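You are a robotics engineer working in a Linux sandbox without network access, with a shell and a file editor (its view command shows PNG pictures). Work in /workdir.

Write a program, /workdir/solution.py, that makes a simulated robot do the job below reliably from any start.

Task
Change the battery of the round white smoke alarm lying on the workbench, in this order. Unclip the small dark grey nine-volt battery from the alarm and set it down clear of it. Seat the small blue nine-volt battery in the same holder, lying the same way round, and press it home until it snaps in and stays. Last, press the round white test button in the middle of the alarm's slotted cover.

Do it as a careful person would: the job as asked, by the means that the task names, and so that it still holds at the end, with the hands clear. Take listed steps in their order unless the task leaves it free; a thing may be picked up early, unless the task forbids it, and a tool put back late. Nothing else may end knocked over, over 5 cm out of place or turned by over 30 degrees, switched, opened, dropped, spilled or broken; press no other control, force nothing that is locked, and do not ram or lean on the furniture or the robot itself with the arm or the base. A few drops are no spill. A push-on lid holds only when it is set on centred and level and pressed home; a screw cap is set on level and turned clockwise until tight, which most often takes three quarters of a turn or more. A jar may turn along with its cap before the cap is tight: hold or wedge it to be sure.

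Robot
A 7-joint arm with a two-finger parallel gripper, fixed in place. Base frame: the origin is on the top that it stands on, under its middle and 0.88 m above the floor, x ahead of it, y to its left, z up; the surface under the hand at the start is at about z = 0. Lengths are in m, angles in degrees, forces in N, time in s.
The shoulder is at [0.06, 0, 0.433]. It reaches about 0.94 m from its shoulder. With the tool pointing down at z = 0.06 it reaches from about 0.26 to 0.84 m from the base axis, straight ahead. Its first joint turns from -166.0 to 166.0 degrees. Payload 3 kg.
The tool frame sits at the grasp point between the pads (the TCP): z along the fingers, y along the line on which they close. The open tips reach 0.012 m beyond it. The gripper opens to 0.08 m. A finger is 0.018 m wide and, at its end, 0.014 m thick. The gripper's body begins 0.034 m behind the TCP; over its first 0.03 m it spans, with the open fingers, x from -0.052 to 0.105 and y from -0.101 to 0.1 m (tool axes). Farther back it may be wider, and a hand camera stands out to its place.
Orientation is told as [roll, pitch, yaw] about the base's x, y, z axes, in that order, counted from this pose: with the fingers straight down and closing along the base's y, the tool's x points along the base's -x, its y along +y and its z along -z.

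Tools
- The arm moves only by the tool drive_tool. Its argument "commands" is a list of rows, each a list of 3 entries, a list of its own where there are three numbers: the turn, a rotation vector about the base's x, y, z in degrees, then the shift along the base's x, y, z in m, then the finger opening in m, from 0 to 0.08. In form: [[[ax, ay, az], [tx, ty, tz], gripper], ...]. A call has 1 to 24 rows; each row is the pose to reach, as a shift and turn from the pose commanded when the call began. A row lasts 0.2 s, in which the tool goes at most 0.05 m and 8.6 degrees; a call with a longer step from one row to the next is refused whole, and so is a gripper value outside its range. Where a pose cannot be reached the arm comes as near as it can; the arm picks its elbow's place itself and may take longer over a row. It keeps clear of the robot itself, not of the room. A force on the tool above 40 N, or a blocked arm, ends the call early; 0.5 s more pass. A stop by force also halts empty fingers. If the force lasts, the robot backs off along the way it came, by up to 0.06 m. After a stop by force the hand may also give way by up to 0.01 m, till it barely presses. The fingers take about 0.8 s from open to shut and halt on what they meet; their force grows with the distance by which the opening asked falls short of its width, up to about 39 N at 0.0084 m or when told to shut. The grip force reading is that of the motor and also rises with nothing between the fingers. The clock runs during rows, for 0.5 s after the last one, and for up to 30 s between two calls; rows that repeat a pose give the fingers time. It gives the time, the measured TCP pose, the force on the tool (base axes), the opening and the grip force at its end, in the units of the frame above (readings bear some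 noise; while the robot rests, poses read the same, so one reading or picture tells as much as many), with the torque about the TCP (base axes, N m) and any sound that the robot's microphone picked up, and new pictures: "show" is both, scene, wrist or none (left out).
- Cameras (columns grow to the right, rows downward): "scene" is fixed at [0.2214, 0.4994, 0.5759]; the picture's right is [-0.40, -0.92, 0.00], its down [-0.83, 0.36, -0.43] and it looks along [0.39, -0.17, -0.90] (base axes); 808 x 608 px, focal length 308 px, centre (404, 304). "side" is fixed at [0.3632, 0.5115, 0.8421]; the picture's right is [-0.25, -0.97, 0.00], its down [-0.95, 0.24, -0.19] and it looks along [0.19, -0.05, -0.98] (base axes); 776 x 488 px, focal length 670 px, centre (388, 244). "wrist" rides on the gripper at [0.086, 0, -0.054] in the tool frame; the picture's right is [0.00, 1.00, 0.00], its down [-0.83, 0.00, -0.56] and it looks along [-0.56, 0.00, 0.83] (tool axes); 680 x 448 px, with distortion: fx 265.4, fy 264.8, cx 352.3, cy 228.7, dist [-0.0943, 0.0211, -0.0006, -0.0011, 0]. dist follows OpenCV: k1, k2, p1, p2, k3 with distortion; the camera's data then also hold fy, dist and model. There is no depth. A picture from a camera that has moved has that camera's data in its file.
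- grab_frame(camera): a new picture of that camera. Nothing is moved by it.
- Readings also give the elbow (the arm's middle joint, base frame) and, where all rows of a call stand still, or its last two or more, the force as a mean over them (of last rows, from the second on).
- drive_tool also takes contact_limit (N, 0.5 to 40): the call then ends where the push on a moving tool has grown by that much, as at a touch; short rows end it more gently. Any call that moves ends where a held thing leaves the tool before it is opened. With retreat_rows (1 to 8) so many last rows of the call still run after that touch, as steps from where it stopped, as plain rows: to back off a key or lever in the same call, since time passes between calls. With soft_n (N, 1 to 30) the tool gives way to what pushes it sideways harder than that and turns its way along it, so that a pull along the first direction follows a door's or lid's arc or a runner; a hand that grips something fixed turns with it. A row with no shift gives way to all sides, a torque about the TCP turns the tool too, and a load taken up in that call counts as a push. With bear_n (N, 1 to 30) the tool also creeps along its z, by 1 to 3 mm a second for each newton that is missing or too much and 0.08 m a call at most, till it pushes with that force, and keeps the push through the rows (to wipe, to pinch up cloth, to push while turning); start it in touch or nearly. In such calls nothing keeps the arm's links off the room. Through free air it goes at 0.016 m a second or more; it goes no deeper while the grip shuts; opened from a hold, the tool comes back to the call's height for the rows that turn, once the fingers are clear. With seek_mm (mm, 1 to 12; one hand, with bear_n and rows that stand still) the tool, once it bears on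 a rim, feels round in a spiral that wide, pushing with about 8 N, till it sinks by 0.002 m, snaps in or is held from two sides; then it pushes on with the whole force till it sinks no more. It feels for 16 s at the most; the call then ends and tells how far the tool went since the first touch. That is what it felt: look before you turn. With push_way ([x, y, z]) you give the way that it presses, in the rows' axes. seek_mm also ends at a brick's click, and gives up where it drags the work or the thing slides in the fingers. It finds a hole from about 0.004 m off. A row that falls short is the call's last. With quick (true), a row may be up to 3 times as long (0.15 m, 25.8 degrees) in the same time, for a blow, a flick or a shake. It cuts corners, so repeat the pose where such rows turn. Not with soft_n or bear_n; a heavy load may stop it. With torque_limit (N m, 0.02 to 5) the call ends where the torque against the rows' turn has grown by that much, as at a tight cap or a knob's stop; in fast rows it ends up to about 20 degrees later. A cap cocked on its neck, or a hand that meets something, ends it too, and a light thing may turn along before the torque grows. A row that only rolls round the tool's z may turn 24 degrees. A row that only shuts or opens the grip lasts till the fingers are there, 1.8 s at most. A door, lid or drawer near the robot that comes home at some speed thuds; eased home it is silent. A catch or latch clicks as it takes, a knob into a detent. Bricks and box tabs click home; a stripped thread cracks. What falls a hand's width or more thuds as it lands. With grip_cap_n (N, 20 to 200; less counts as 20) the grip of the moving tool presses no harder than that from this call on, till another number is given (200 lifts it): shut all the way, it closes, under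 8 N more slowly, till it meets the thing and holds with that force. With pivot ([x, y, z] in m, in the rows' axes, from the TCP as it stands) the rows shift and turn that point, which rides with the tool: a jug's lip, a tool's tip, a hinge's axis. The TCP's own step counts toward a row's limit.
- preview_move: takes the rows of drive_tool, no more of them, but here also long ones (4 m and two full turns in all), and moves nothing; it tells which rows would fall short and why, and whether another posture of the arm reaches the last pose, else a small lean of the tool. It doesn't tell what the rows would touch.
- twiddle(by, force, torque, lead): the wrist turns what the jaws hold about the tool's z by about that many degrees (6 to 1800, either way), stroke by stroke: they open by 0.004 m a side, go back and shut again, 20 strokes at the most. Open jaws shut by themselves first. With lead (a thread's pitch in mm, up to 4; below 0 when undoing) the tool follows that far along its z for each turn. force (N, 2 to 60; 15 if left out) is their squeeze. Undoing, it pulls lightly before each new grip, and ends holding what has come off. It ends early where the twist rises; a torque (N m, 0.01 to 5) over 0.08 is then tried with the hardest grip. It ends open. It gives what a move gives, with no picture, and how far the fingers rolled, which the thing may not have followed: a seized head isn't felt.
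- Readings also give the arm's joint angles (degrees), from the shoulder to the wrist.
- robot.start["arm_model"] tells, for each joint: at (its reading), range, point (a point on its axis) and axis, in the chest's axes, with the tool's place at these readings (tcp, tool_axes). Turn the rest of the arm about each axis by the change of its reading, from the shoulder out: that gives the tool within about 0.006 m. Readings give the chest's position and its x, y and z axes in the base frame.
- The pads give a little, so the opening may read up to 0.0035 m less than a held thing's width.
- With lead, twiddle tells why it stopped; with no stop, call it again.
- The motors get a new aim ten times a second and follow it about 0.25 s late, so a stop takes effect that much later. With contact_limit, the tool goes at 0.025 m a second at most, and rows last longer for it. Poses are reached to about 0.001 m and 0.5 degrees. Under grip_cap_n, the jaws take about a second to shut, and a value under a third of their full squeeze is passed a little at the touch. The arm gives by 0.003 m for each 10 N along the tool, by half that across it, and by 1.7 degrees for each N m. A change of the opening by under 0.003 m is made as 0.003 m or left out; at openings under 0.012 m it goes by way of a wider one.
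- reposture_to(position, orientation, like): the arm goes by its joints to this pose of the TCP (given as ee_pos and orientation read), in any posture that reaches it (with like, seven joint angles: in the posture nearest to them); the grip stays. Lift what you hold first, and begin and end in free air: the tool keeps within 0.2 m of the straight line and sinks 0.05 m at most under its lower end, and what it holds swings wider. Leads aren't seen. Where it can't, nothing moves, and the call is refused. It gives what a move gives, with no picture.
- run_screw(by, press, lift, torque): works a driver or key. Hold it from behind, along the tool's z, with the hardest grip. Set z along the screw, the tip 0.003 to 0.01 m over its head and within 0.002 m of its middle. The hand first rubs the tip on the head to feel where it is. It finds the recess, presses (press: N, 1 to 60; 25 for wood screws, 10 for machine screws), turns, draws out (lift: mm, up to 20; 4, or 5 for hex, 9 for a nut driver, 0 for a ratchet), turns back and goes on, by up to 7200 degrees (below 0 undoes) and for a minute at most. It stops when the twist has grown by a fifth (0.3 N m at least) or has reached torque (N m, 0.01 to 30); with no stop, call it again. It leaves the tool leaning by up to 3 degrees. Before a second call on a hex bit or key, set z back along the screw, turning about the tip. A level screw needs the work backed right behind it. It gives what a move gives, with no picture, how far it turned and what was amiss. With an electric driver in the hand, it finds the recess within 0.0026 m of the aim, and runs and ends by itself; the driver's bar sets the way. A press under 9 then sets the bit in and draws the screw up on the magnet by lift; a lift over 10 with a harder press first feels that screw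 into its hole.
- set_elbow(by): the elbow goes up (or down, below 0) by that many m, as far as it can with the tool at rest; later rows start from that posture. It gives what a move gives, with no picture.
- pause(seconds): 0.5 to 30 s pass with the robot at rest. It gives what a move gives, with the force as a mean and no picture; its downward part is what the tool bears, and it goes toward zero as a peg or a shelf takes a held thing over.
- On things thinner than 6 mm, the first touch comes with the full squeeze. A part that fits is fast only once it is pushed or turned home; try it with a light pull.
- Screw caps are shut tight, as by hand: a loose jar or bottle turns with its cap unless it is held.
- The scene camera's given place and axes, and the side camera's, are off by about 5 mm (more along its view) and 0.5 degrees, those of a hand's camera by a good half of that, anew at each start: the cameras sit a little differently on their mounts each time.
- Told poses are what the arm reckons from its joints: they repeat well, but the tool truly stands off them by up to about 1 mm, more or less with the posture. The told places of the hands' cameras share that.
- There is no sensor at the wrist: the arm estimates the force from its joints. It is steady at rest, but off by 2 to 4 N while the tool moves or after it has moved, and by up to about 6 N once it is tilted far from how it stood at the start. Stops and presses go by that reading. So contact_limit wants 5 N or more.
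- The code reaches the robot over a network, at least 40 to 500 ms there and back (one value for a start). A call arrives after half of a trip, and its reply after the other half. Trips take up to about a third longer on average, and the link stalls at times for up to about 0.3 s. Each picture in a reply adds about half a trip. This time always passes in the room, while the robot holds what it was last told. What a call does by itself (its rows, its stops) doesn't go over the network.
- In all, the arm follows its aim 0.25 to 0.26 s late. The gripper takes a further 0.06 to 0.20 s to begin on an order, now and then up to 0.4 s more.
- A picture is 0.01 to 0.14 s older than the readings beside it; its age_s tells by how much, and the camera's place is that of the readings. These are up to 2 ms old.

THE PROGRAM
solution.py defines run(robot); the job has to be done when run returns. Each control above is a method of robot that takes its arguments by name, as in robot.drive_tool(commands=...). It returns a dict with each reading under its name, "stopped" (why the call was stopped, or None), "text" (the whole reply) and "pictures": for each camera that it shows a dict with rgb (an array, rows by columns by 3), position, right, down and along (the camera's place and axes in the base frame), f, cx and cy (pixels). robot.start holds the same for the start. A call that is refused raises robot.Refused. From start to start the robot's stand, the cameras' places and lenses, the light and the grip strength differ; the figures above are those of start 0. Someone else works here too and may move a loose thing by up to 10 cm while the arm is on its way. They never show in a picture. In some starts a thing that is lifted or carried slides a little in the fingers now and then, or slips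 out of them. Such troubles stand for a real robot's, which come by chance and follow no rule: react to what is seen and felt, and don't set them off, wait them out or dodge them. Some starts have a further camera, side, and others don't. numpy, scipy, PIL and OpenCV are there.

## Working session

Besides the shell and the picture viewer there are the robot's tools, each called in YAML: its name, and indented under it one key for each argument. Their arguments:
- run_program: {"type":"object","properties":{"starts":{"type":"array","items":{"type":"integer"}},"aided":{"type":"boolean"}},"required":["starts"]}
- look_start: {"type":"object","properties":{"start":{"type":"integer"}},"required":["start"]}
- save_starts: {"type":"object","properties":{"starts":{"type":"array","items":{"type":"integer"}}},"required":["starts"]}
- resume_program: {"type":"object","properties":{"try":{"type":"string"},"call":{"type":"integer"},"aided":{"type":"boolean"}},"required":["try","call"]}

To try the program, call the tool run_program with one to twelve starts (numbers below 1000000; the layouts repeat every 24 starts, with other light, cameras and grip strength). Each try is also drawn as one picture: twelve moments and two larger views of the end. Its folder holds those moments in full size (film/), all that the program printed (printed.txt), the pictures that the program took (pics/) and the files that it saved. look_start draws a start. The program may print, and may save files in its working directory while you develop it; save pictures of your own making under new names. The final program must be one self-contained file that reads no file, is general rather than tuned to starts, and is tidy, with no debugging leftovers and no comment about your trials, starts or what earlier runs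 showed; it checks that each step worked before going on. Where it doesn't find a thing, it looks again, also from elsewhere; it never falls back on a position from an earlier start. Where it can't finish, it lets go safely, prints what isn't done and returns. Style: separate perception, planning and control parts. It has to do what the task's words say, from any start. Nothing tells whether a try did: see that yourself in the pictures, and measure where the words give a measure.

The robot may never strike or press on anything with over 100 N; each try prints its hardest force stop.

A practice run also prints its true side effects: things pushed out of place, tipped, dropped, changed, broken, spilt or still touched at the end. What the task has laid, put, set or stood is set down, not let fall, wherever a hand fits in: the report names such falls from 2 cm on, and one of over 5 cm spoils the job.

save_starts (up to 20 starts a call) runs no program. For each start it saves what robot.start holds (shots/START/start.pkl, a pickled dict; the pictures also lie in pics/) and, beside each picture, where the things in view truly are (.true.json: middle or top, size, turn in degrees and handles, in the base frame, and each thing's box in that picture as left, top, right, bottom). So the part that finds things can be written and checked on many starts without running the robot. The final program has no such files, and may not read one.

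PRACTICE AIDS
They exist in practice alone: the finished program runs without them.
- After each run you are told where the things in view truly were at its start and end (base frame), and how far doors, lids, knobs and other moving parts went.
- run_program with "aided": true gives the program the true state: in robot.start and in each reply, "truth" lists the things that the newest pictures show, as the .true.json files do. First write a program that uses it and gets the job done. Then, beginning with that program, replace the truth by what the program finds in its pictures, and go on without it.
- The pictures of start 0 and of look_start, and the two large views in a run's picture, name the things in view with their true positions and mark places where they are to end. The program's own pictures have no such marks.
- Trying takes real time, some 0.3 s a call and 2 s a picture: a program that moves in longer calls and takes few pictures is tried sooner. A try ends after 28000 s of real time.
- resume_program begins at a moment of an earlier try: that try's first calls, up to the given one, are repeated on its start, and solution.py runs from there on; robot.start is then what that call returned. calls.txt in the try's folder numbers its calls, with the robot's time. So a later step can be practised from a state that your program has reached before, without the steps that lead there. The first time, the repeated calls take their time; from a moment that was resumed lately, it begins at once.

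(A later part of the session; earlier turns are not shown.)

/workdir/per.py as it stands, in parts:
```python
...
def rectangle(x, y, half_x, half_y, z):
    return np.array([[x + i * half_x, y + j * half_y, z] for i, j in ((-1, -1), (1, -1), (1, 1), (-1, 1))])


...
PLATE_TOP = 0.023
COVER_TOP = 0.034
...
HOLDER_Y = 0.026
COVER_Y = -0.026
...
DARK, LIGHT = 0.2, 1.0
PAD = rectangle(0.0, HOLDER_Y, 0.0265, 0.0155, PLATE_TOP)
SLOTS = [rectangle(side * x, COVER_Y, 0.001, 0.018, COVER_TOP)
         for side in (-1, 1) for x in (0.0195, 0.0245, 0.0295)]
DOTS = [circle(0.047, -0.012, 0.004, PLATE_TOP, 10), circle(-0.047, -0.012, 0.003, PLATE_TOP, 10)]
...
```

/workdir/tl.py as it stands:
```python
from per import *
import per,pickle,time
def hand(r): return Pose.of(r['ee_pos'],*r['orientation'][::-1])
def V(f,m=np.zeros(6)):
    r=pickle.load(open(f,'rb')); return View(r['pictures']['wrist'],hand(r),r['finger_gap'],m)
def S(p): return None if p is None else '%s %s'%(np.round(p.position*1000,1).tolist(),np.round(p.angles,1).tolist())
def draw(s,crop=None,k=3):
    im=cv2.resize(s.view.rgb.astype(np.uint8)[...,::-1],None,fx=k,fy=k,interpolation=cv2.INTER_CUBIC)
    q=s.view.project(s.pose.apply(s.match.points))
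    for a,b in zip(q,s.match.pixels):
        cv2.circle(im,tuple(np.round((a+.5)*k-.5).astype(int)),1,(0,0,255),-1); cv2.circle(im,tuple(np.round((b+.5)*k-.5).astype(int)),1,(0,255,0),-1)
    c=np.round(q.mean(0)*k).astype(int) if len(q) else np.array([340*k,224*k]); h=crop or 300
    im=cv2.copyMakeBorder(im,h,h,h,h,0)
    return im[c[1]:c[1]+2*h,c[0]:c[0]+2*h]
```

View /workdir/start0/pics/000_side.png

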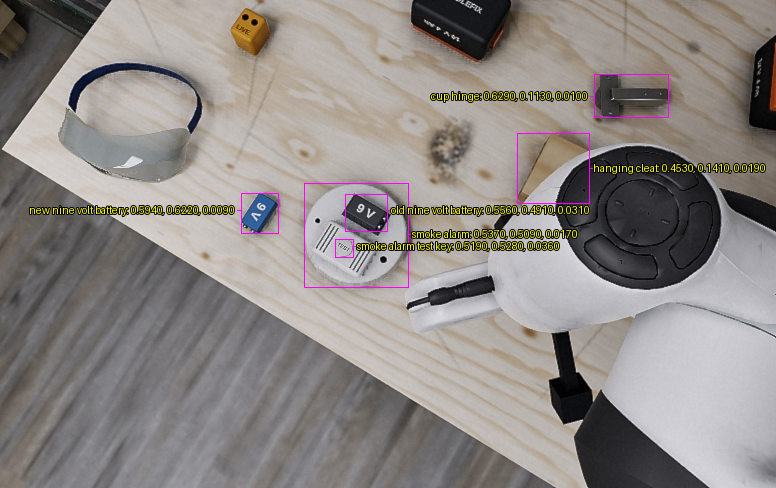

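View /workdir/runs/008_start0/film.png

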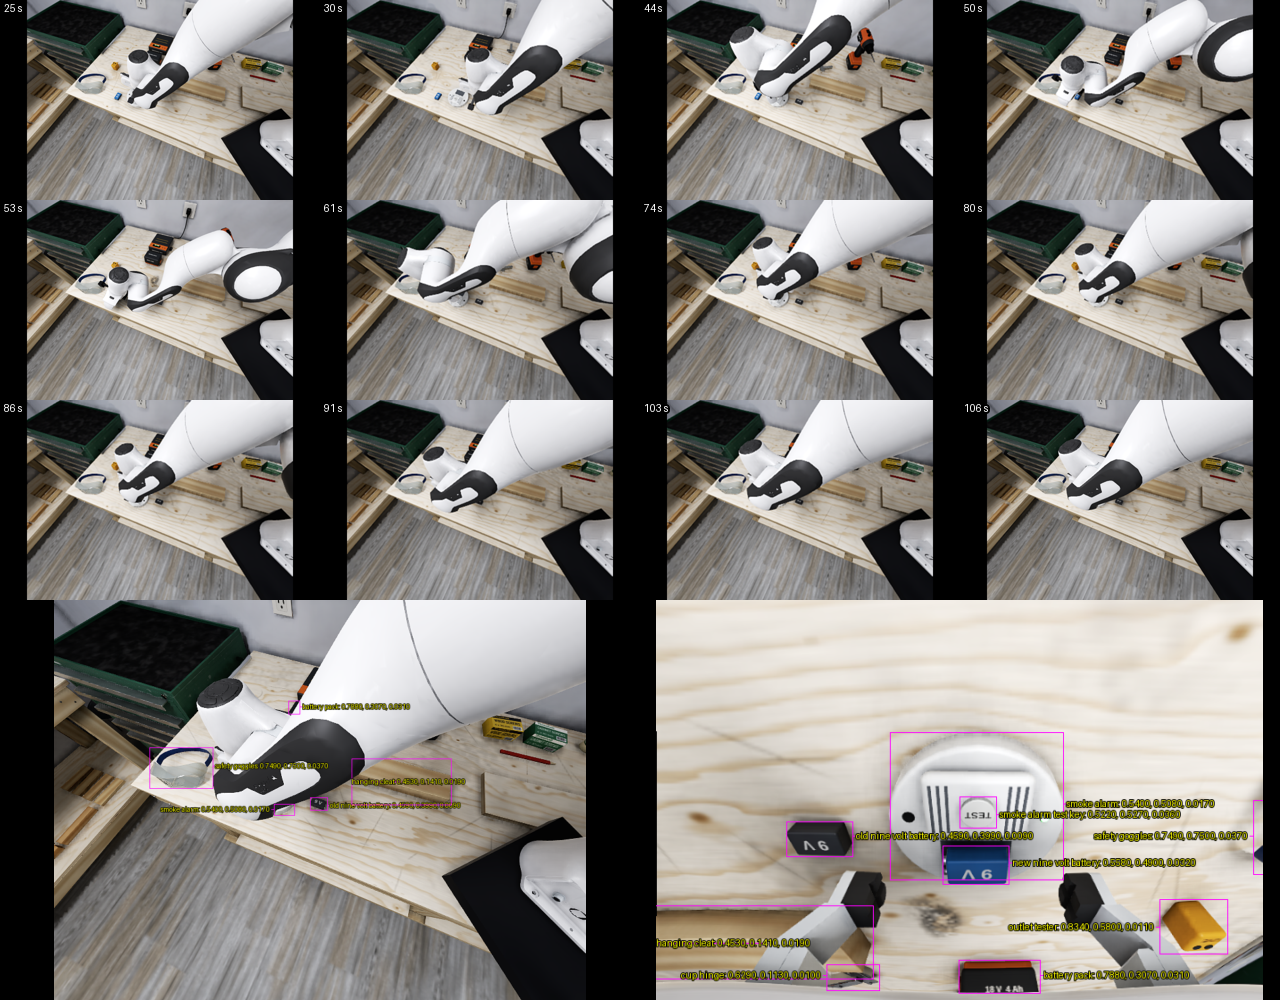

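```bash
cd /workdir && cat runs/003_start0/solution.py | sed -n '/^def run/,$p'; cat runs/007_start0/solution.py | sed -n '/^def run/,$p'; cat runs/008_start0/solution.py | sed -n '/^def run/,$p'; cat runs/009_start0/solution.py | sed -n '/^def run/,$p'; cat t1.py; cat shots/0/pics/000_side.true.json 2>/dev/null | head -80; ls shots/0 shots/0/pics
```

```text
def run(robot):
    a=Arm(robot)
    T={t['name']:t for t in robot.start['truth']}
    print(T)
    c=np.array(T['smoke alarm']['centre']); ob=np.array(T['old nine volt battery']['centre']); nb=np.array(T['new nine volt battery']['centre'])
    r=a.go([c[0],c[1],0.2],[0,0,45],show='wrist'); a.save('a0'); print(r['text']); print(r.keys())
    a.go([c[0],c[1],0.1],[0,0,45],show='wrist'); a.save('a1')
    a.go([ob[0],ob[1],0.065],[0,0,45],show='wrist'); a.save('a2')
    a.go([ob[0],ob[1],0.065],[0,0,-45],show='wrist'); a.save('a3')
    a.go([ob[0],ob[1],0.1],[0,0,-45])
    a.go([nb[0],nb[1],0.1],[0,0,-45],show='wrist'); a.save('a4')
    a.go([nb[0],nb[1],0.04],[0,0,-45],show='wrist'); a.save('a5')
    a.go([nb[0],nb[1],0.1],[0,0,-45])
    a.go([ob[0],ob[1],0.1],[0,0,135])
    a.go([ob[0],ob[1],0.065],[0,0,135],show='wrist'); a.save('a6')
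    a.go([ob[0],ob[1],0.15],[0,0,135])
    r=a.go([ob[0],ob[1],0.15],[0,0,45],g=0,show='both'); a.save('a7')
def run(robot):
    a=Arm(robot); a.g=0
    a.go(a.p+[0,0,0.02],[0,0,-45],show='wrist'); a.save('c0')
    a.go([0.46,0.40,0.075],show='wrist'); a.save('c1')
    a.go([0.46,0.40,0.024])
    a.go([0.46,0.40,0.012],step=0.002,contact_limit=6)
    a.go(g=0.06,hold=2)
    a.go([0.46,0.40,0.12],show='wrist'); a.save('c2')
    nb=np.array([0.594,0.622,0.009])
    for lean in (0,5,10,15,20):
      for z in (0.016,0.08):
        R=rot([0,lean,225]); d=np.array([nb[0],nb[1],z])-a.p
        rows=[[[0,0,135],list(d*0),0.06],[list((rot([0,0,225])*a.R.inv()).as_rotvec(degrees=True)),list(d*0),0.06],[list((R*a.R.inv()).as_rotvec(degrees=True)),list(d),0.06]]
        print(lean,z,robot.preview_move(commands=rows)['text'][:400])
    a.go([0.53,0.53,0.13],[0,0,90],show='wrist'); a.save('c3')
    a.go([0.55,0.57,0.11],[0,0,225],show='wrist'); a.save('c4')
    a.go([0.594,0.622,0.07],[0,12,225],show='wrist',g=0.065); a.save('c5')
    a.go([0.594,0.622,0.03],step=0.02)
    a.go([0.594,0.622,0.017],step=0.004,contact_limit=8,show='both'); a.save('c6')
    a.go(g=0,hold=2,show='wrist'); a.save('c7')
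    a.go([0.594,0.622,0.07],step=0.02,show='wrist'); a.save('c8')
    a.go([0.555,0.50,0.09],[0,12,90])
    r=a.go([0.555,0.49,0.07],[0,12,-45],show='wrist'); a.save('c9')
    print(r['truth'])
def run(robot):
    a=Arm(robot); a.g=0.062
    a.go([0.594,0.622,0.07],[0,25,225],show='wrist',g=0.062); a.save('c5')
    a.go([0.593,0.621,0.03],step=0.02)
    a.go([0.593,0.621,0.0175],step=0.004,contact_limit=8,show='both'); a.save('c6')
    a.go(g=0,hold=2,show='wrist'); a.save('c7')
    r=a.go([0.58,0.61,0.07],step=0.02,show='wrist'); a.save('c8')
    a.go([0.555,0.50,0.09],[0,25,90])
    r=a.go([0.555,0.49,0.065],[0,25,-46],show='wrist',hold=2); a.save('c9')
    T={t['name']:t for t in r['truth']}
    b=np.array(T['new nine volt battery']['centre']); c=np.array(T['smoke alarm']['centre'])
    h=c+0.026*np.array([np.cos(np.radians(-46)),np.sin(np.radians(-46)),0]); h[2]=0.0315
    p=a.p+h-b
    a.go(p+[0,0,0.006],step=0.01,show='wrist'); a.save('d0')
    a.go(p+[0,0,-0.004],step=0.002,contact_limit=5,show='wrist'); a.save('d1')
    a.go(g=0.06,hold=2,show='wrist'); a.save('d2')
    a.go([h[0],h[1],0.075],show='wrist'); a.save('d3')
    a.go([h[0],h[1],0.075],[0,0,-46],show='wrist'); a.save('d4')
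    a.go([h[0],h[1],0.058],g=0,hold=3)
    a.go([h[0],h[1],0.045],step=0.002,contact_limit=5,hold=0)
    for i in range(8):
        r=a.go(a.p-[0,0,0.001],hold=2,show='wrist' if i%2 else None)
        if 'heard' in r: break
    a.go([h[0],h[1],0.075],show='wrist'); a.save('d5')
    k=2*c-h
    a.go([k[0],k[1],0.075]); a.go([k[0],k[1],0.056])
    a.go([k[0],k[1],0.04],step=0.002,contact_limit=5)
    for i in range(5):
        r=a.go(a.p-[0,0,0.001],hold=2,show='wrist')
        print([t.get('now') for t in r['truth'] if 'key' in t['name']])
    a.go([k[0],k[1],0.1],g=0.08,show='wrist'); a.save('d6')
    a.log(robot.pause(seconds=2))
def run(robot):
    a=Arm(robot); a.g=0.0
    for i in range(12):
        r=a.go(a.p-[0,0,0.001],hold=2,show='wrist' if i%2 else None)
        if 'heard' in r or r['force'][2]>34: break
    a.go(a.p+[0,0,0.04],show='wrist'); a.save('d5')
    h=[0.557,0.488]
    a.go([h[0],h[1],0.06],g=0.06,hold=3,show='wrist'); a.save('d6')
    a.go([h[0],h[1],0.039]); a.go(g=0,hold=2)
    a.go([h[0],h[1],0.044],step=0.001,hold=2,show='wrist')
    a.go([h[0],h[1],0.039],step=0.001)
    a.go(g=0.06,hold=2); a.go([h[0],h[1],0.1],show='wrist')
from per import *
import pickle,json,glob,time,sys
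def hand(r): return Pose.of(r['ee_pos'],*r['orientation'][::-1])
for s in range(24):
    d=pickle.load(open(f'shots/{s}/start.pkl','rb'))
    th={}
    for f in glob.glob(f'shots/{s}/pics/*.true.json'):
        for t in json.load(open(f))['things']: th[t['name']]=t
    c=np.array(th['smoke alarm']['centre']); out=[]
    t=time.time()
    for n,p in d['pictures'].items():
        v=View(p,hand(d),d['finger_gap']) if n=='wrist' else View(p)
        sc,pose=spot_alarm(v)
        out.append('%s %.2f '%(n,sc)+('' if pose is None else '%4.0fmm %4.0f'%(level_distance(pose.position,c)*1000,wrap(pose.yaw+135))))
    print(s,' | '.join(out),'%.1fs'%(time.time()-t))
{"time_s": 0.0, "things": [{"name": "smoke alarm", "centre": [0.537, 0.509, 0.017], "size": [0.128, 0.128, 0.034], "yaw": -135.0, "tilt": 0, "foot_top_z": [0.0, 0.034], "box": [304, 183, 408, 287]}, {"name": "smoke alarm test key", "centre": [0.519, 0.528, 0.036], "handles": [[0.519, 0.527, 0.038]], "moves": "slides", "axis": [0.0, 0.0, -1.0], "now": -0.0, "shut_open": [0.0, 0.002], "box": [335, 239, 353, 257]}, {"name": "old nine volt battery", "centre": [0.556, 0.491, 0.031], "size": [0.045, 0.026, 0.017], "yaw": -135.0, "tilt": 0, "foot_top_z": [0.023, 0.04], "box": [345, 194, 387, 231]}, {"name": "hanging cleat", "centre": [0.453, 0.141, 0.019], "size": [0.34, 0.088, 0.038], "yaw": -132.0, "tilt": 0, "foot_top_z": [0.0, 0.038], "box": [517, 133, 589, 203]}, {"name": "new nine volt battery", "centre": [0.594, 0.622, 0.009], "size": [0.045, 0.026, 0.017], "yaw": 135.0, "tilt": 0, "foot_top_z": [0.0, 0.017], "box": [241, 193, 278, 233]}, {"name": "cup hinge", "centre": [0.629, 0.113, 0.01], "size": [0.091, 0.06, 0.02], "yaw": -105.0, "tilt": 0, "foot_top_z": [0.0, 0.02], "box": [594, 74, 668, 117]}]}shots/0:
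pics
start.pkl

shots/0/pics:
000_scene.json
000_scene.png
000_scene.true.json
000_side.json
000_side.png
000_side.true.json
000_wrist.json
000_wrist.png
000_wrist.true.json
```

```bash
cd /workdir && python - <<'E'
import re
p='src/2_perception.py'; s=open(p).read()
s=s.replace("PAD = rectangle(0.0, HOLDER_Y, 0.0265, 0.0155, PLATE_TOP)","PAD = rectangle(0.0, HOLDER_Y, 0.027, 0.016, PLATE_TOP - 0.0005)")
s=s.replace("SLOTS = [rectangle(side * x, COVER_Y, 0.001, 0.018, COVER_TOP)","SLOTS = [rectangle(side * x, COVER_Y, 0.001, 0.018, COVER_TOP + 0.0005)")
s=s.replace("(0.0195, 0.0245, 0.0295)","(0.019, 0.024, 0.029)")
open(p,'w').write(s)
E
cat src/1_geometry.py > per.py; echo >> per.py; cat src/2_perception.py >> per.py
sed -i '/^# residuals by model part/,$d' t3.py; python t3.py
```

```text
0 ('[536.7, 510.1, -0.9] [0.1, -0.0, -135.3]', '1.00', 158) 0.9
1 ('[536.7, 509.6, -0.8] [0.0, -0.0, -135.3]', '1.00', 158) 0.7
2 ('[537.1, 509.9, -0.7] [-0.2, -0.1, -135.4]', '1.00', 108) 0.5
3 ('[538.2, 508.4, -0.7] [-0.0, 0.0, -135.3]', '1.00', 150) 0.5
4 ('[537.9, 508.7, -1.4] [0.1, 0.2, -135.4]', '1.00', 158) 0.6
5 ('[537.9, 508.2, -1.6] [0.2, 0.1, -135.3]', '1.00', 157) 0.7
6 ('[535.8, 508.4, -0.9] [-0.1, -0.2, -135.3]', '1.00', 159) 0.7
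7 ('[536.9, 510.3, -1.0] [0.0, -0.0, -135.3]', '1.00', 159) 0.7
[-0.71 -0.35 -1.22 -0.03 -0.08 -0.4 ] [536.9, 508.4, 0.0] [0.0, -0.0, -135.0] 0.13914530557822088
[0, 1, 3] [-0.73 -0.06 -1.11  0.09 -0.16 -0.04] [536.9, 508.2, 0.0] [0.0, -0.0, -135.3] 0.11855977548666052
[1, 3, 6] [-1.05 -0.46 -1.08 -0.08  0.07 -0.14] [536.9, 508.4, 0.0] [0.0, -0.0, -135.2] 0.12977374867752503
[0, 3, 5] [-0.62 -0.34 -1.18 -0.01 -0.1  -0.36] [537.0, 508.5, 0.0] [0.0, -0.0, -135.0] 0.10118774102092071
[0, 1] [ 0.    0.25 -1.2   0.09 -0.13 -0.06] [536.6, 509.0, 0.0] [0.0, -0.0, -135.3] 0.12995835584549775
0 ('[537.0, 508.5, 0.0] [0.0, -0.0, -135.0]', '1.00') blue [594.0, 621.8, 8.5] [0.0, -0.0, 136.9] 0.8 label [0.98 0.65]
1 ('[536.7, 508.3, 0.0] [0.0, -0.0, -135.0]', '1.00') blue [594.1, 621.7, 8.5] [0.0, -0.0, 136.4] 0.8 label [0.96 0.6 ]
2 ('[537.0, 508.5, 0.0] [0.0, -0.0, -135.0]', '1.00') blue None 0.8 label [0.86 0.5 ]
3 ('[537.0, 508.4, 0.0] [0.0, -0.0, -134.9]', '1.00') blue [594.3, 621.7, 8.5] [0.0, -0.0, 135.2] 0.6 label [0.96 0.6 ]
4 ('[536.9, 508.5, 0.0] [0.0, -0.0, -135.1]', '1.00') blue [594.1, 621.2, 8.5] [0.0, -0.0, 136.8] 0.7 label [0.47 0.3 ]
5 ('[537.0, 508.4, 0.0] [0.0, -0.0, -135.0]', '1.00') blue [594.0, 620.7, 8.5] [0.0, -0.0, 136.2] 0.6 label [0.36 0.27]
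6 ('[537.0, 508.5, 0.0] [0.0, -0.0, -135.1]', '1.00') blue [593.8, 622.2, 8.5] [0.0, -0.0, 134.2] 0.7 label [0.97 0.62]
7 ('[537.0, 508.5, 0.0] [0.0, -0.0, -134.9]', '1.00') blue [594.7, 621.5, 8.5] [0.0, -0.0, 134.0] 0.7 label [0.97 0.67]
007_start0/c0 ('[537.4, 505.1, 0.0] [0.0, -0.0, -135.8]', '1.00') blue [593.9, 620.6, 8.5] [0.0, -0.0, 135.1] onplate None dark None
007_start0/c2 ('[536.9, 505.2, 0.0] [0.0, -0.0, -135.7]', '1.00') blue None onplate None dark [459.0, 398.6, 8.5] [0.0, -0.0, -135.4]
007_start0/c4 ('[537.3, 505.2, 0.0] [0.0, -0.0, -135.8]', '1.00') blue [593.5, 620.9, 8.5] [0.0, -0.0, 135.5] onplate None dark [458.2, 397.2, 8.5] [0.0, -0.0, -135.4]
008_start0/c5 None blue [593.8, 621.0, 8.5] [0.0, -0.0, 135.1] onplate None dark None
008_start0/c9 ('[537.3, 505.4, 0.0] [0.0, -0.0, -135.9]', '1.00') blue None onplate None dark [458.7, 398.3, 8.5] [0.0, -0.0, -135.5]
008_start0/d3 ('[536.8, 504.8, 0.0] [0.0, -0.0, -136.4]', '1.00') blue None onplate [555.4, 486.4, 32.5] [0.0, -0.0, -136.1] dark [458.7, 397.7, 8.5] [0.0, -0.0, -135.4]
008_start0/d4 ('[536.3, 505.5, 0.0] [0.0, -0.0, -136.4]', '1.00') blue None onplate [554.9, 487.1, 32.5] [0.0, -0.0, -135.9] dark [458.5, 398.4, 8.5] [0.0, -0.0, -135.2]
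c7 [593.2, 620.6, 7.3] [-0.8, -0.1, 135.0] [4.6, 0.6, -8.4] [24.0, -0.1, -90.1] 0.2
c7 [592.7, 620.1, 6.4] [-0.1, 0.0, 135.0] [5.6, 0.6, -9.0] [24.7, -0.1, -90.0] 0.2
c8 [579.6, 609.3, 58.7] [-1.3, 0.0, 135.0] [4.9, 0.5, -8.9] [23.7, -0.2, -89.9] 0.2
c8 [579.6, 609.3, 58.7] [-1.3, 0.0, 135.0] [4.9, 0.5, -8.9] [23.7, -0.2, -89.9] 0.2
c9 [554.6, 489.9, 55.6] [-1.4, -0.1, -136.0] [3.6, -0.7, -8.7] [23.7, -0.2, -90.1] 0.2
c9 [554.6, 489.9, 55.6] [-1.4, -0.1, -136.0] [3.6, -0.7, -8.7] [23.7, -0.2, -90.1] 0.2
d0 [555.7, 486.0, 36.9] [-1.7, 0.1, -135.9] [3.8, -1.0, -8.6] [23.4, -0.1, -89.9] 0.2
d0 [555.7, 486.0, 36.9] [-1.7, 0.2, -135.9] [3.8, -1.0, -8.7] [23.4, -0.1, -89.9] 0.2
```

```bash
cd /workdir && cat runs/008_start0/printed.txt | cut -c1-330; cat runs/009_start0/printed.txt | cut -c1-330
```

```text
1 [0.594, 0.6229, 0.0696] [0.0, 24.8, -135.0] F [-0.7, -1.5, -0.8] M [0.2, -0.06, -0.15] g 0.0603 0.1  
      [('smo', [0.538, 0.506, 0.017], -136.0, 0), ('new', [0.594, 0.622, 0.009], 135.0, 0)]
2 [0.5933, 0.6213, 0.0299] [0.1, 24.8, -135.0] F [-1.4, -1.6, -0.2] M [0.19, -0.14, -0.06] g 0.0603 0.1  
3 [0.5929, 0.6214, 0.0165] [0.0, 24.8, -135.0] F [0.5, 0.1, -0.1] M [0.05, 0.02, -0.01] g 0.0603 0.0  
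      [('smo', [0.538, 0.506, 0.017], -136.0, 0), ('new', [0.594, 0.622, 0.009], 135.0, 0), ('old', [0.459, 0.399, 0.009], -135.0, 0)]
4 [0.5932, 0.6215, 0.0169] [0.1, 24.8, -135.0] F [0.5, 0.2, 0.0] M [0.05, 0.02, -0.02] g 0.0441 39.2  
      [('smo', [0.538, 0.506, 0.017], -136.0, 0), ('new', [0.594, 0.622, 0.009], 135.0, 0), ('old', [0.459, 0.399, 0.009], -135.0, 0)]
5 [0.5797, 0.6102, 0.0688] [0.2, 25.0, -135.1] F [-2.3, 1.1, -1.4] M [0.08, -0.32, -0.3] g 0.0441 38.7  
      [('smo', [0.538, 0.506, 0.017], -136.0, 0), ('new', [0.581, 0.611, 0.06], 135.0, 0), ('old', [0.459, 0.399, 0.009], -135.0, 0)]
6 [0.5549, 0.5008, 0.0899] [0.2, 25.3, 90.1] F [-1.8, -0.2, -1.6] M [0.02, -0.33, 0.05] g 0.0441 39.1  
7 [0.5554, 0.49, 0.065] [0.2, 25.1, -45.9] F [-2.7, 1.6, -1.8] M [-0.02, -0.33, 0.04] g 0.0441 38.6  
      [('smo', [0.538, 0.506, 0.017], -136.0, 0), ('new', [0.555, 0.491, 0.056], -136.0, 0), ('old', [0.459, 0.399, 0.009], -135.0, 0)]
8 [0.5565, 0.4865, 0.0464] [0.2, 25.1, -45.9] F [-2.1, 0.9, -2.0] M [0.18, -0.19, 0.08] g 0.0441 38.8  
      [('smo', [0.538, 0.506, 0.017], -136.0, 0), ('new', [0.556, 0.487, 0.038], -136.0, 0), ('old', [0.459, 0.399, 0.009], -135.0, 0)]
9 [0.5564, 0.4866, 0.0409] [0.2, 25.0, -45.9] F [-3.2, -0.5, -2.5] M [0.31, -0.32, -0.13] g 0.0441 38.5 stopped in row 5: the force on the tool changed by as much as was aske 
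      [('smo', [0.537, 0.506, 0.017], -136.0, 0), ('new', [0.556, 0.487, 0.032], -136.0, 0), ('old', [0.459, 0.399, 0.009], -135.0, 0)]
10 [0.5564, 0.4866, 0.0409] [0.2, 25.0, -45.9] F [-3.2, -0.4, -2.5] M [0.31, -0.32, -0.12] g 0.0603 0.1  
      [('smo', [0.537, 0.506, 0.017], -136.0, 0), ('new', [0.556, 0.487, 0.032], -136.0, 0), ('old', [0.459, 0.399, 0.009], -135.0, 0)]
11 [0.5557, 0.4877, 0.0742] [0.2, 25.0, -45.9] F [-1.6, -0.2, -3.2] M [0.28, -0.22, -0.05] g 0.0603 0.1  
      [('smo', [0.537, 0.506, 0.017], -136.0, 0), ('new', [0.556, 0.487, 0.032], -136.0, 0), ('old', [0.459, 0.399, 0.009], -135.0, 0)]
12 [0.557, 0.4869, 0.0746] [0.1, 0.3, -46.2] F [-1.1, 1.2, 0.3] M [-0.07, -0.25, -0.11] g 0.0603 0.1  
      [('smo', [0.537, 0.506, 0.017], -136.0, 0), ('new', [0.556, 0.487, 0.032], -136.0, 0), ('old', [0.459, 0.399, 0.009], -135.0, 0)]
13 [0.5557, 0.4877, 0.0578] [0.1, 0.2, -46.1] F [0.4, 0.9, -0.3] M [0.02, -0.04, -0.03] g 0.0 26.8  
14 [0.556, 0.4879, 0.0533] [0.1, 0.2, -46.1] F [0.8, 0.6, 0.1] M [-0.01, 0.01, -0.04] g 0.0 27.7 stopped in row 4: the force on the tool changed by as much as was aske 
15 [0.5561, 0.488, 0.0532] [0.1, 0.2, -46.1] F [0.5, 0.7, 2.2] M [-0.03, 0.01, -0.04] g 0.0 26.9  
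16 [0.5562, 0.4882, 0.0532] [0.1, 0.2, -46.1] F [-0.2, -0.1, 4.2] M [-0.03, 0.02, -0.04] g 0.0 27.0  
      [('smo', [0.537, 0.506, 0.017], -136.0, 0), ('new', [0.556, 0.488, 0.032], -136.0, 0), ('old', [0.459, 0.399, 0.009], -135.0, 0)]
17 [0.5562, 0.4881, 0.0532] [0.2, 0.2, -46.1] F [0.2, 0.9, 5.5] M [-0.04, 0.03, -0.04] g 0.0 27.0  
18 [0.5567, 0.4886, 0.0529] [0.2, 0.2, -46.1] F [-0.1, 0.8, 7.3] M [-0.1, 0.02, -0.04] g 0.0 27.2  
      [('smo', [0.538, 0.506, 0.017], -136.0, 0), ('new', [0.557, 0.488, 0.032], -136.0, 0), ('old', [0.459, 0.399, 0.009], -135.0, 0)]
19 [0.5568, 0.4887, 0.0529] [0.2, 0.2, -46.1] F [-1.3, -0.3, 9.4] M [-0.13, 0.04, -0.04] g 0.0 26.4  
20 [0.5571, 0.4889, 0.0528] [0.2, 0.2, -46.1] F [-1.9, -1.0, 11.4] M [-0.13, 0.05, -0.05] g 0.0 27.0  
      [('smo', [0.538, 0.507, 0.017], -136.0, 0), ('new', [0.557, 0.488, 0.032], -136.0, 0), ('old', [0.459, 0.399, 0.009], -135.0, 0)]
21 [0.5571, 0.4889, 0.0528] [0.2, 0.2, -46.0] F [-1.7, -0.1, 12.7] M [-0.13, 0.05, -0.05] g 0.0 27.3  
22 [0.5572, 0.4889, 0.0527] [0.3, 0.2, -46.0] F [-2.3, -0.7, 14.6] M [-0.14, 0.06, -0.05] g 0.0 26.9  
      [('smo', [0.538, 0.507, 0.017], -136.0, 0), ('new', [0.557, 0.488, 0.032], -136.0, 0), ('old', [0.459, 0.399, 0.009], -135.0, 0)]
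23 [0.5558, 0.487, 0.0749] [0.1, 0.2, -46.1] F [-2.1, -1.8, 0.1] M [0.29, -0.24, 0.05] g 0.0 26.9  
      [('smo', [0.538, 0.507, 0.017], -136.0, 0), ('new', [0.556, 0.488, 0.032], -136.0, 0), ('old', [0.459, 0.399, 0.009], -135.0, 0)]
24 [0.5196, 0.5244, 0.0745] [0.1, 0.1, -46.1] F [-0.7, -1.0, -1.9] M [0.26, -0.17, 0.01] g 0.0 27.2  
25 [0.5203, 0.5247, 0.056] [0.1, 0.2, -46.1] F [-1.9, -0.1, -2.3] M [0.11, -0.3, 0.09] g 0.0 26.9  
26 [0.5202, 0.5249, 0.0491] [0.1, 0.2, -46.1] F [-2.7, 1.1, 1.8] M [0.03, -0.47, 0.02] g 0.0 27.1 stopped in row 6: the force on the tool changed by as much as was aske {'heard': 'click'}
27 [0.5199, 0.5245, 0.0486] [0.1, 0.2, -46.1] F [-2.9, 0.5, 1.8] M [-0.06, -0.35, 0.01] g 0.0 27.0  {'heard': 'click'}
      [('smo', [0.538, 0.506, 0.017], -136.0, 0), ('new', [0.556, 0.488, 0.032], -136.0, 0), ('old', [0.459, 0.399, 0.009], -135.0, 0)]
[0.002]
28 [0.52, 0.5247, 0.0485] [0.1, 0.2, -46.1] F [-3.1, 0.2, 3.8] M [-0.06, -0.33, 0.0] g 0.0 26.9  
      [('smo', [0.538, 0.507, 0.017], -136.0, 0), ('new', [0.557, 0.488, 0.032], -136.0, 0), ('old', [0.459, 0.399, 0.009], -135.0, 0)]
[0.002]
29 [0.5204, 0.5249, 0.0484] [0.1, 0.2, -46.1] F [-3.7, 0.1, 5.2] M [-0.08, -0.37, -0.02] g 0.0 26.9  
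      [('smo', [0.539, 0.507, 0.017], -136.0, 0), ('new', [0.557, 0.488, 0.032], -136.0, 0), ('old', [0.459, 0.399, 0.009], -135.0, 0)]
[0.002]
30 [0.5205, 0.5249, 0.0484] [0.2, 0.2, -46.1] F [-3.7, 0.5, 6.8] M [-0.07, -0.36, -0.02] g 0.0 27.6  
      [('smo', [0.539, 0.507, 0.017], -136.0, 0), ('new', [0.557, 0.488, 0.032], -136.0, 0), ('old', [0.459, 0.399, 0.009], -135.0, 0)]
[0.002]
31 [0.5205, 0.525, 0.0483] [0.2, 0.2, -46.1] F [-4.6, -0.4, 8.9] M [-0.09, -0.35, 0.0] g 0.0 27.1  
      [('smo', [0.539, 0.507, 0.017], -136.0, 0), ('new', [0.557, 0.488, 0.032], -136.0, 0), ('old', [0.459, 0.399, 0.009], -135.0, 0)]
[0.002]
32 [0.519, 0.5237, 0.0989] [0.2, 0.1, -46.1] F [-1.8, -1.0, -2.2] M [0.11, -0.26, 0.03] g 0.08 0.1  {'heard': 'click'}
      [('smo', [0.54, 0.508, 0.017], -136.0, 0), ('new', [0.558, 0.49, 0.032], -135.0, 0), ('old', [0.459, 0.399, 0.009], -135.0, 0)]
33 [0.5199, 0.524, 0.0996] [0.1, 0.0, -46.1] F [-1.6, -1.1, -1.7] M [0.16, -0.25, 0.01] g 0.08 0.0  
1 [0.5569, 0.4889, 0.0518] [0.2, 0.1, -46.1] F [-2.6, -2.5, 15.6] M [-0.13, 0.01, -0.02] g 0.0 27.2  {'heard': 'snap'}
2 [0.5558, 0.4879, 0.0837] [0.1, 0.2, -46.1] F [-0.7, -0.5, -1.5] M [0.18, -0.18, -0.02] g 0.0 26.9  
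      [('smo', [0.538, 0.507, 0.017], -136.0, 0), ('new', [0.557, 0.488, 0.031], -136.0, 0), ('old', [0.459, 0.399, 0.009], -135.0, 0)]
3 [0.5555, 0.4871, 0.052] [-0.1, 0.2, -46.1] F [-0.2, -0.6, -0.9] M [0.19, -0.02, -0.02] g 0.06 0.0  
      [('smo', [0.542, 0.509, 0.017], -135.0, 0), ('new', [0.561, 0.491, 0.031], -135.0, 0), ('old', [0.459, 0.399, 0.009], -135.0, 0)]
4 [0.5561, 0.488, 0.0344] [0.0, 0.1, -46.1] F [-1.6, 2.6, 6.0] M [-0.2, -0.24, -0.01] g 0.06 0.1  
5 [0.5562, 0.4885, 0.0345] [0.0, 0.0, -46.1] F [-1.4, 1.2, -0.6] M [-0.11, -0.19, -0.05] g 0.0473 0.0 stopped in row 1: the force on the tool passed its limit at 40 N (the  {'heard': 'pop'}
6 [0.557, 0.4876, 0.0437] [-0.1, -0.1, -46.1] F [-1.7, 0.3, -5.4] M [-0.04, -0.27, -0.07] g 0.0444 39.0  {'heard': 'snap'}
      [('smo', [0.539, 0.505, 0.026], -137.0, 0), ('new', [0.557, 0.488, 0.04], -137.0, 0), ('old', [0.459, 0.399, 0.009], -135.0, 0)]
7 [0.5566, 0.4873, 0.0383] [-0.1, -0.1, -46.1] F [-0.2, 1.2, -2.5] M [-0.16, -0.08, 0.02] g 0.0444 38.6  
8 [0.5566, 0.4874, 0.0389] [-0.1, -0.1, -46.1] F [-0.5, 1.0, -0.4] M [-0.12, -0.11, -0.05] g 0.0603 0.0  
9 [0.5568, 0.4871, 0.0997] [-0.1, -0.1, -46.0] F [-1.1, -0.5, -0.7] M [0.1, -0.2, 0.03] g 0.0603 0.1  
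      [('smo', [0.539, 0.507, 0.017], -136.0, 0), ('new', [0.557, 0.489, 0.031], -136.0, 0), ('old', [0.459, 0.399, 0.009], -135.0, 0)]
```

```bash
cd /workdir && python - <<'E'
import pickle,numpy as np
for s in range(24):
    d=pickle.load(open(f'shots/{s}/start.pkl','rb'))
    am=d['arm_model']
    if s==0: print(am); print(d['text'][:1500]); print(d.keys())
    print(s,d['ee_pos'],d['orientation'],d['chest position'],list(d['pictures']),d.get("joints allow a turn about the tool's z of"))
E
cat runs/008_start0/calls.txt | head -20 | cut -c1-200; grep -h "stopped" runs/0*/printed.txt | cut -c100-400 | sort | uniq | head
```

```text
{'at': [46.33, 9.2, 1.97, 134.38, -0.53, 36.43, 48.71], 'range': [[-164.0, 164.0], [-99.0, 99.0], [-164.0, 164.0], [6.0, 174.0], [-164.0, 164.0], [-33.0, 179.0], [-209.0, 119.0]], 'point': [[0.06, 0.0, 0.0], [0.06, 0.0, 0.0], [0.0949, 0.0366, 0.312], [0.149, 0.0974, 0.2988], [0.3439, 0.318, 0.0388], [0.3439, 0.318, 0.0388], [0.402, 0.3841, -0.0682]], 'axis': [[0.0, 0.0, 1.0], [-0.7234, 0.6905, 0.0], [0.1104, 0.1157, 0.9871], [-0.7463, 0.6656, 0.0055], [0.3919, 0.4461, -0.8047], [-0.7512, 0.66, 0.0], [-0.0001, -0.0001, -1.0]], 'slides': [False, False, False, False, False, False, False], 'tcp': [0.402, 0.3841, -0.1682], 'tool_axes': [[-1.0, 0.0002, 0.0001], [0.0002, 1.0, -0.0001], [-0.0001, -0.0001, -1.0]]}
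time_s: 0.0
ee_pos: [0.402, 0.384, 0.2647]
orientation: [0.0, 0.0, 0.0]
force: [0.0, 0.0, 0.0]
moment: [0.0, 0.0, 0.0]
finger_gap: 0.08
gripper_force: 0.0
joint angles: [46.3, 9.2, 2.0, 134.4, -0.5, 36.4, 48.7]
elbow: [0.1489, 0.0969, 0.732]
chest position: [-0.0001, -0.0001, 0.4331]
chest axes: [[1.0, 0.0, 0.0], [0.0, 1.0, 0.0], [0.0, 0.0, 1.0]]
dict_keys(['stopped', 'text', 'time_s', 'ee_pos', 'orientation', 'force', 'moment', 'finger_gap', 'gripper_force', 'joint angles', 'elbow', 'chest position', 'chest axes', 'pictures', 'arm_model'])
0 [0.402, 0.384, 0.2647] [0.0, 0.0, 0.0] [-0.0001, -0.0001, 0.4331] ['scene', 'wrist', 'side'] None
1 [0.3646, 0.3594, 0.2497] [0.0, -0.1, 0.0] [0.0001, -0.0001, 0.433] ['scene', 'wrist', 'side'] None
2 [0.3925, 0.2861, 0.2344] [0.0, -0.1, 0.0] [0.0, -0.0, 0.433] ['scene', 'wrist', 'side'] None
3 [0.3657, 0.2297, 0.261] [-0.2, 0.2, 0.0] [0.0001, 0.0003, 0.4329] ['scene', 'wrist', 'side'] None
4 [0.1191, 0.3976, 0.2575] [0.0, 0.0, 0.0] [-0.0001, -0.0001, 0.433] ['scene', 'wrist', 'side'] None
5 [0.0788, 0.4784, 0.2392] [0.0, 0.0, 0.1] [0.0002, -0.0001, 0.4331] ['scene', 'wrist', 'side'] None
6 [0.2591, 0.4166, 0.2889] [0.0, 0.0, 0.0] [-0.0001, -0.0, 0.433] ['scene', 'wrist', 'side'] None
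7 [0.03, 0.5175, 0.2724] [0.0, 0.0, -0.1] [-0.0001, 0.0002, 0.4331] ['scene', 'wrist', 'side'] None
8 [0.4129, 0.2544, 0.2565] [0.0, 0.1, 0.0] [-0.0002, 0.0001, 0.4329] ['scene', 'wrist', 'side'] None
9 [0.4692, 0.1226, 0.3172] [0.0, 0.0, 0.0] [-0.0001, 0.0001, 0.433] ['scene', 'wrist', 'side'] None
10 [0.4769, 0.089, 0.3135] [0.0, 0.0, 0.0] [0.0001, -0.0001, 0.4328] ['scene', 'wrist', 'side'] None
11 [0.4589, 0.3209, 0.3102] [0.0, 0.0, 0.0] [0.0001, -0.0001, 0.4331] ['scene', 'wrist', 'side'] None
12 [0.4543, 0.1699, 0.2398] [0.0, 0.0, 0.0] [-0.0001, 0.0001, 0.433] ['scene', 'wrist', 'side'] None
13 [0.0105, 0.479, 0.2659] [0.0, 0.0, 0.0] [0.0001, 0.0001, 0.4329] ['scene', 'wrist', 'side'] None
14 [0.2935, 0.3778, 0.3095] [-0.1, 0.0, 0.0] [0.0, 0.0001, 0.433] ['scene', 'wrist', 'side'] None
15 [0.3583, 0.2438, 0.2323] [0.0, 0.0, 0.0] [0.0001, 0.0001, 0.4329] ['scene', 'wrist', 'side'] None
16 [0.1804, 0.3897, 0.3275] [0.0, 0.0, 0.0] [-0.0002, 0.0, 0.4331] ['scene', 'wrist', 'side'] None
17 [0.5583, 0.0401, 0.2552] [0.0, 0.0, 0.0] [0.0, 0.0001, 0.433] ['scene', 'wrist', 'side'] None
18 [0.4956, 0.0558, 0.283] [0.0, 0.0, -0.1] [0.0001, 0.0, 0.4331] ['scene', 'wrist', 'side'] None
19 [0.4688, 0.3062, 0.3178] [0.1, -0.1, -0.1] [-0.0001, -0.0001, 0.433] ['scene', 'wrist', 'side'] None
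20 [0.4951, 0.2055, 0.2331] [0.0, -0.1, 0.0] [0.0001, -0.0001, 0.4331] ['scene', 'wrist', 'side'] None
21 [0.1013, 0.4099, 0.2297] [0.0, 0.0, 0.0] [-0.0, -0.0003, 0.4331] ['scene', 'wrist', 'side'] None
22 [0.4067, 0.287, 0.2376] [0.0, 0.0, 0.0] [-0.0001, 0.0001, 0.433] ['scene', 'wrist', 'side'] None
23 [0.0023, 0.4342, 0.2666] [0.1, 0.1, 0.1] [-0.0001, -0.0, 0.4329] ['scene', 'wrist', 'side'] None
1 2.1 s drive_tool
2 3.9 s drive_tool
3 5.6 s drive_tool
4 7.5 s drive_tool
5 9.0 s drive_tool
6 10.4 s drive_tool
7 11.9 s drive_tool
8 13.2 s drive_tool
9 14.7 s drive_tool
10 16.1 s drive_tool
11 17.6 s drive_tool
12 19.0 s drive_tool
13 20.5 s drive_tool
14 21.9 s drive_tool
15 23.4 s drive_tool
16 24.8 s drive_tool
17 26.8 s drive_tool
18 28.3 s drive_tool
19 30.2 s drive_tool
20 31.5 s drive_tool
 stopped in row 3: the force on the tool changed by as much as was asked; the commanded pose now lies on the row's line, as far along as the tool got {'stopped in row 3': "the force on the tool changed by as much as was asked; the commanded pose now lies on the row's line, as far along as the tool go
.0 stopped in row 1: the force on the tool passed its limit at 40 N (the  {'heard': 'pop'}
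.8 stopped in row 2: the force on the tool passed its limit at 40 N (the readings are from after the stop); the commanded pose is now the measured one {'stops so far': '1, the hardest at 40 N', 'stopped in row 2': 'the force on the tool passed its limit at 40 N (the readings are from after the stop);
38.5 stopped in row 5: the force on the tool changed by as much as was aske 
gripper_force', 'joint angles', 'elbow', "joints allow a turn about the tool's z of", 'chest position', 'chest axes', 'truth', 'pictures'])
on the tool passed its limit at 40 N (the readings are from after the stop); the commanded pose is now the measured one
opped in row 4: the force on the tool changed by as much as was aske 
top); the commanded pose is now the measured one
topped in row 4: the force on the tool changed by as much as was asked; the commanded pose now lies on the row's line, as far along as the tool got {'stopped in row 4': "the force on the tool changed by as much as was asked; the commanded pose now lies on the row's line, as far along as the tool got"
topped in row 6: the force on the tool changed by as much as was aske 
```

```bash
cd /workdir && mkdir -p v && python - <<'E'
import pickle,numpy as np,cv2
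ims=[]
for f in '003_start0/a0 003_start0/a6 003_start0/a3 007_start0/c2 008_start0/c9 008_start0/d0'.split():
    r=pickle.load(open(f'runs/{f}.pkl','rb')); ims.append(r['pictures']['wrist']['rgb'][...,::-1])
cv2.imwrite('v/m.png',np.vstack([np.hstack(ims[i:i+2]) for i in (0,2,4)]))
E
```

```text
(no output)
```

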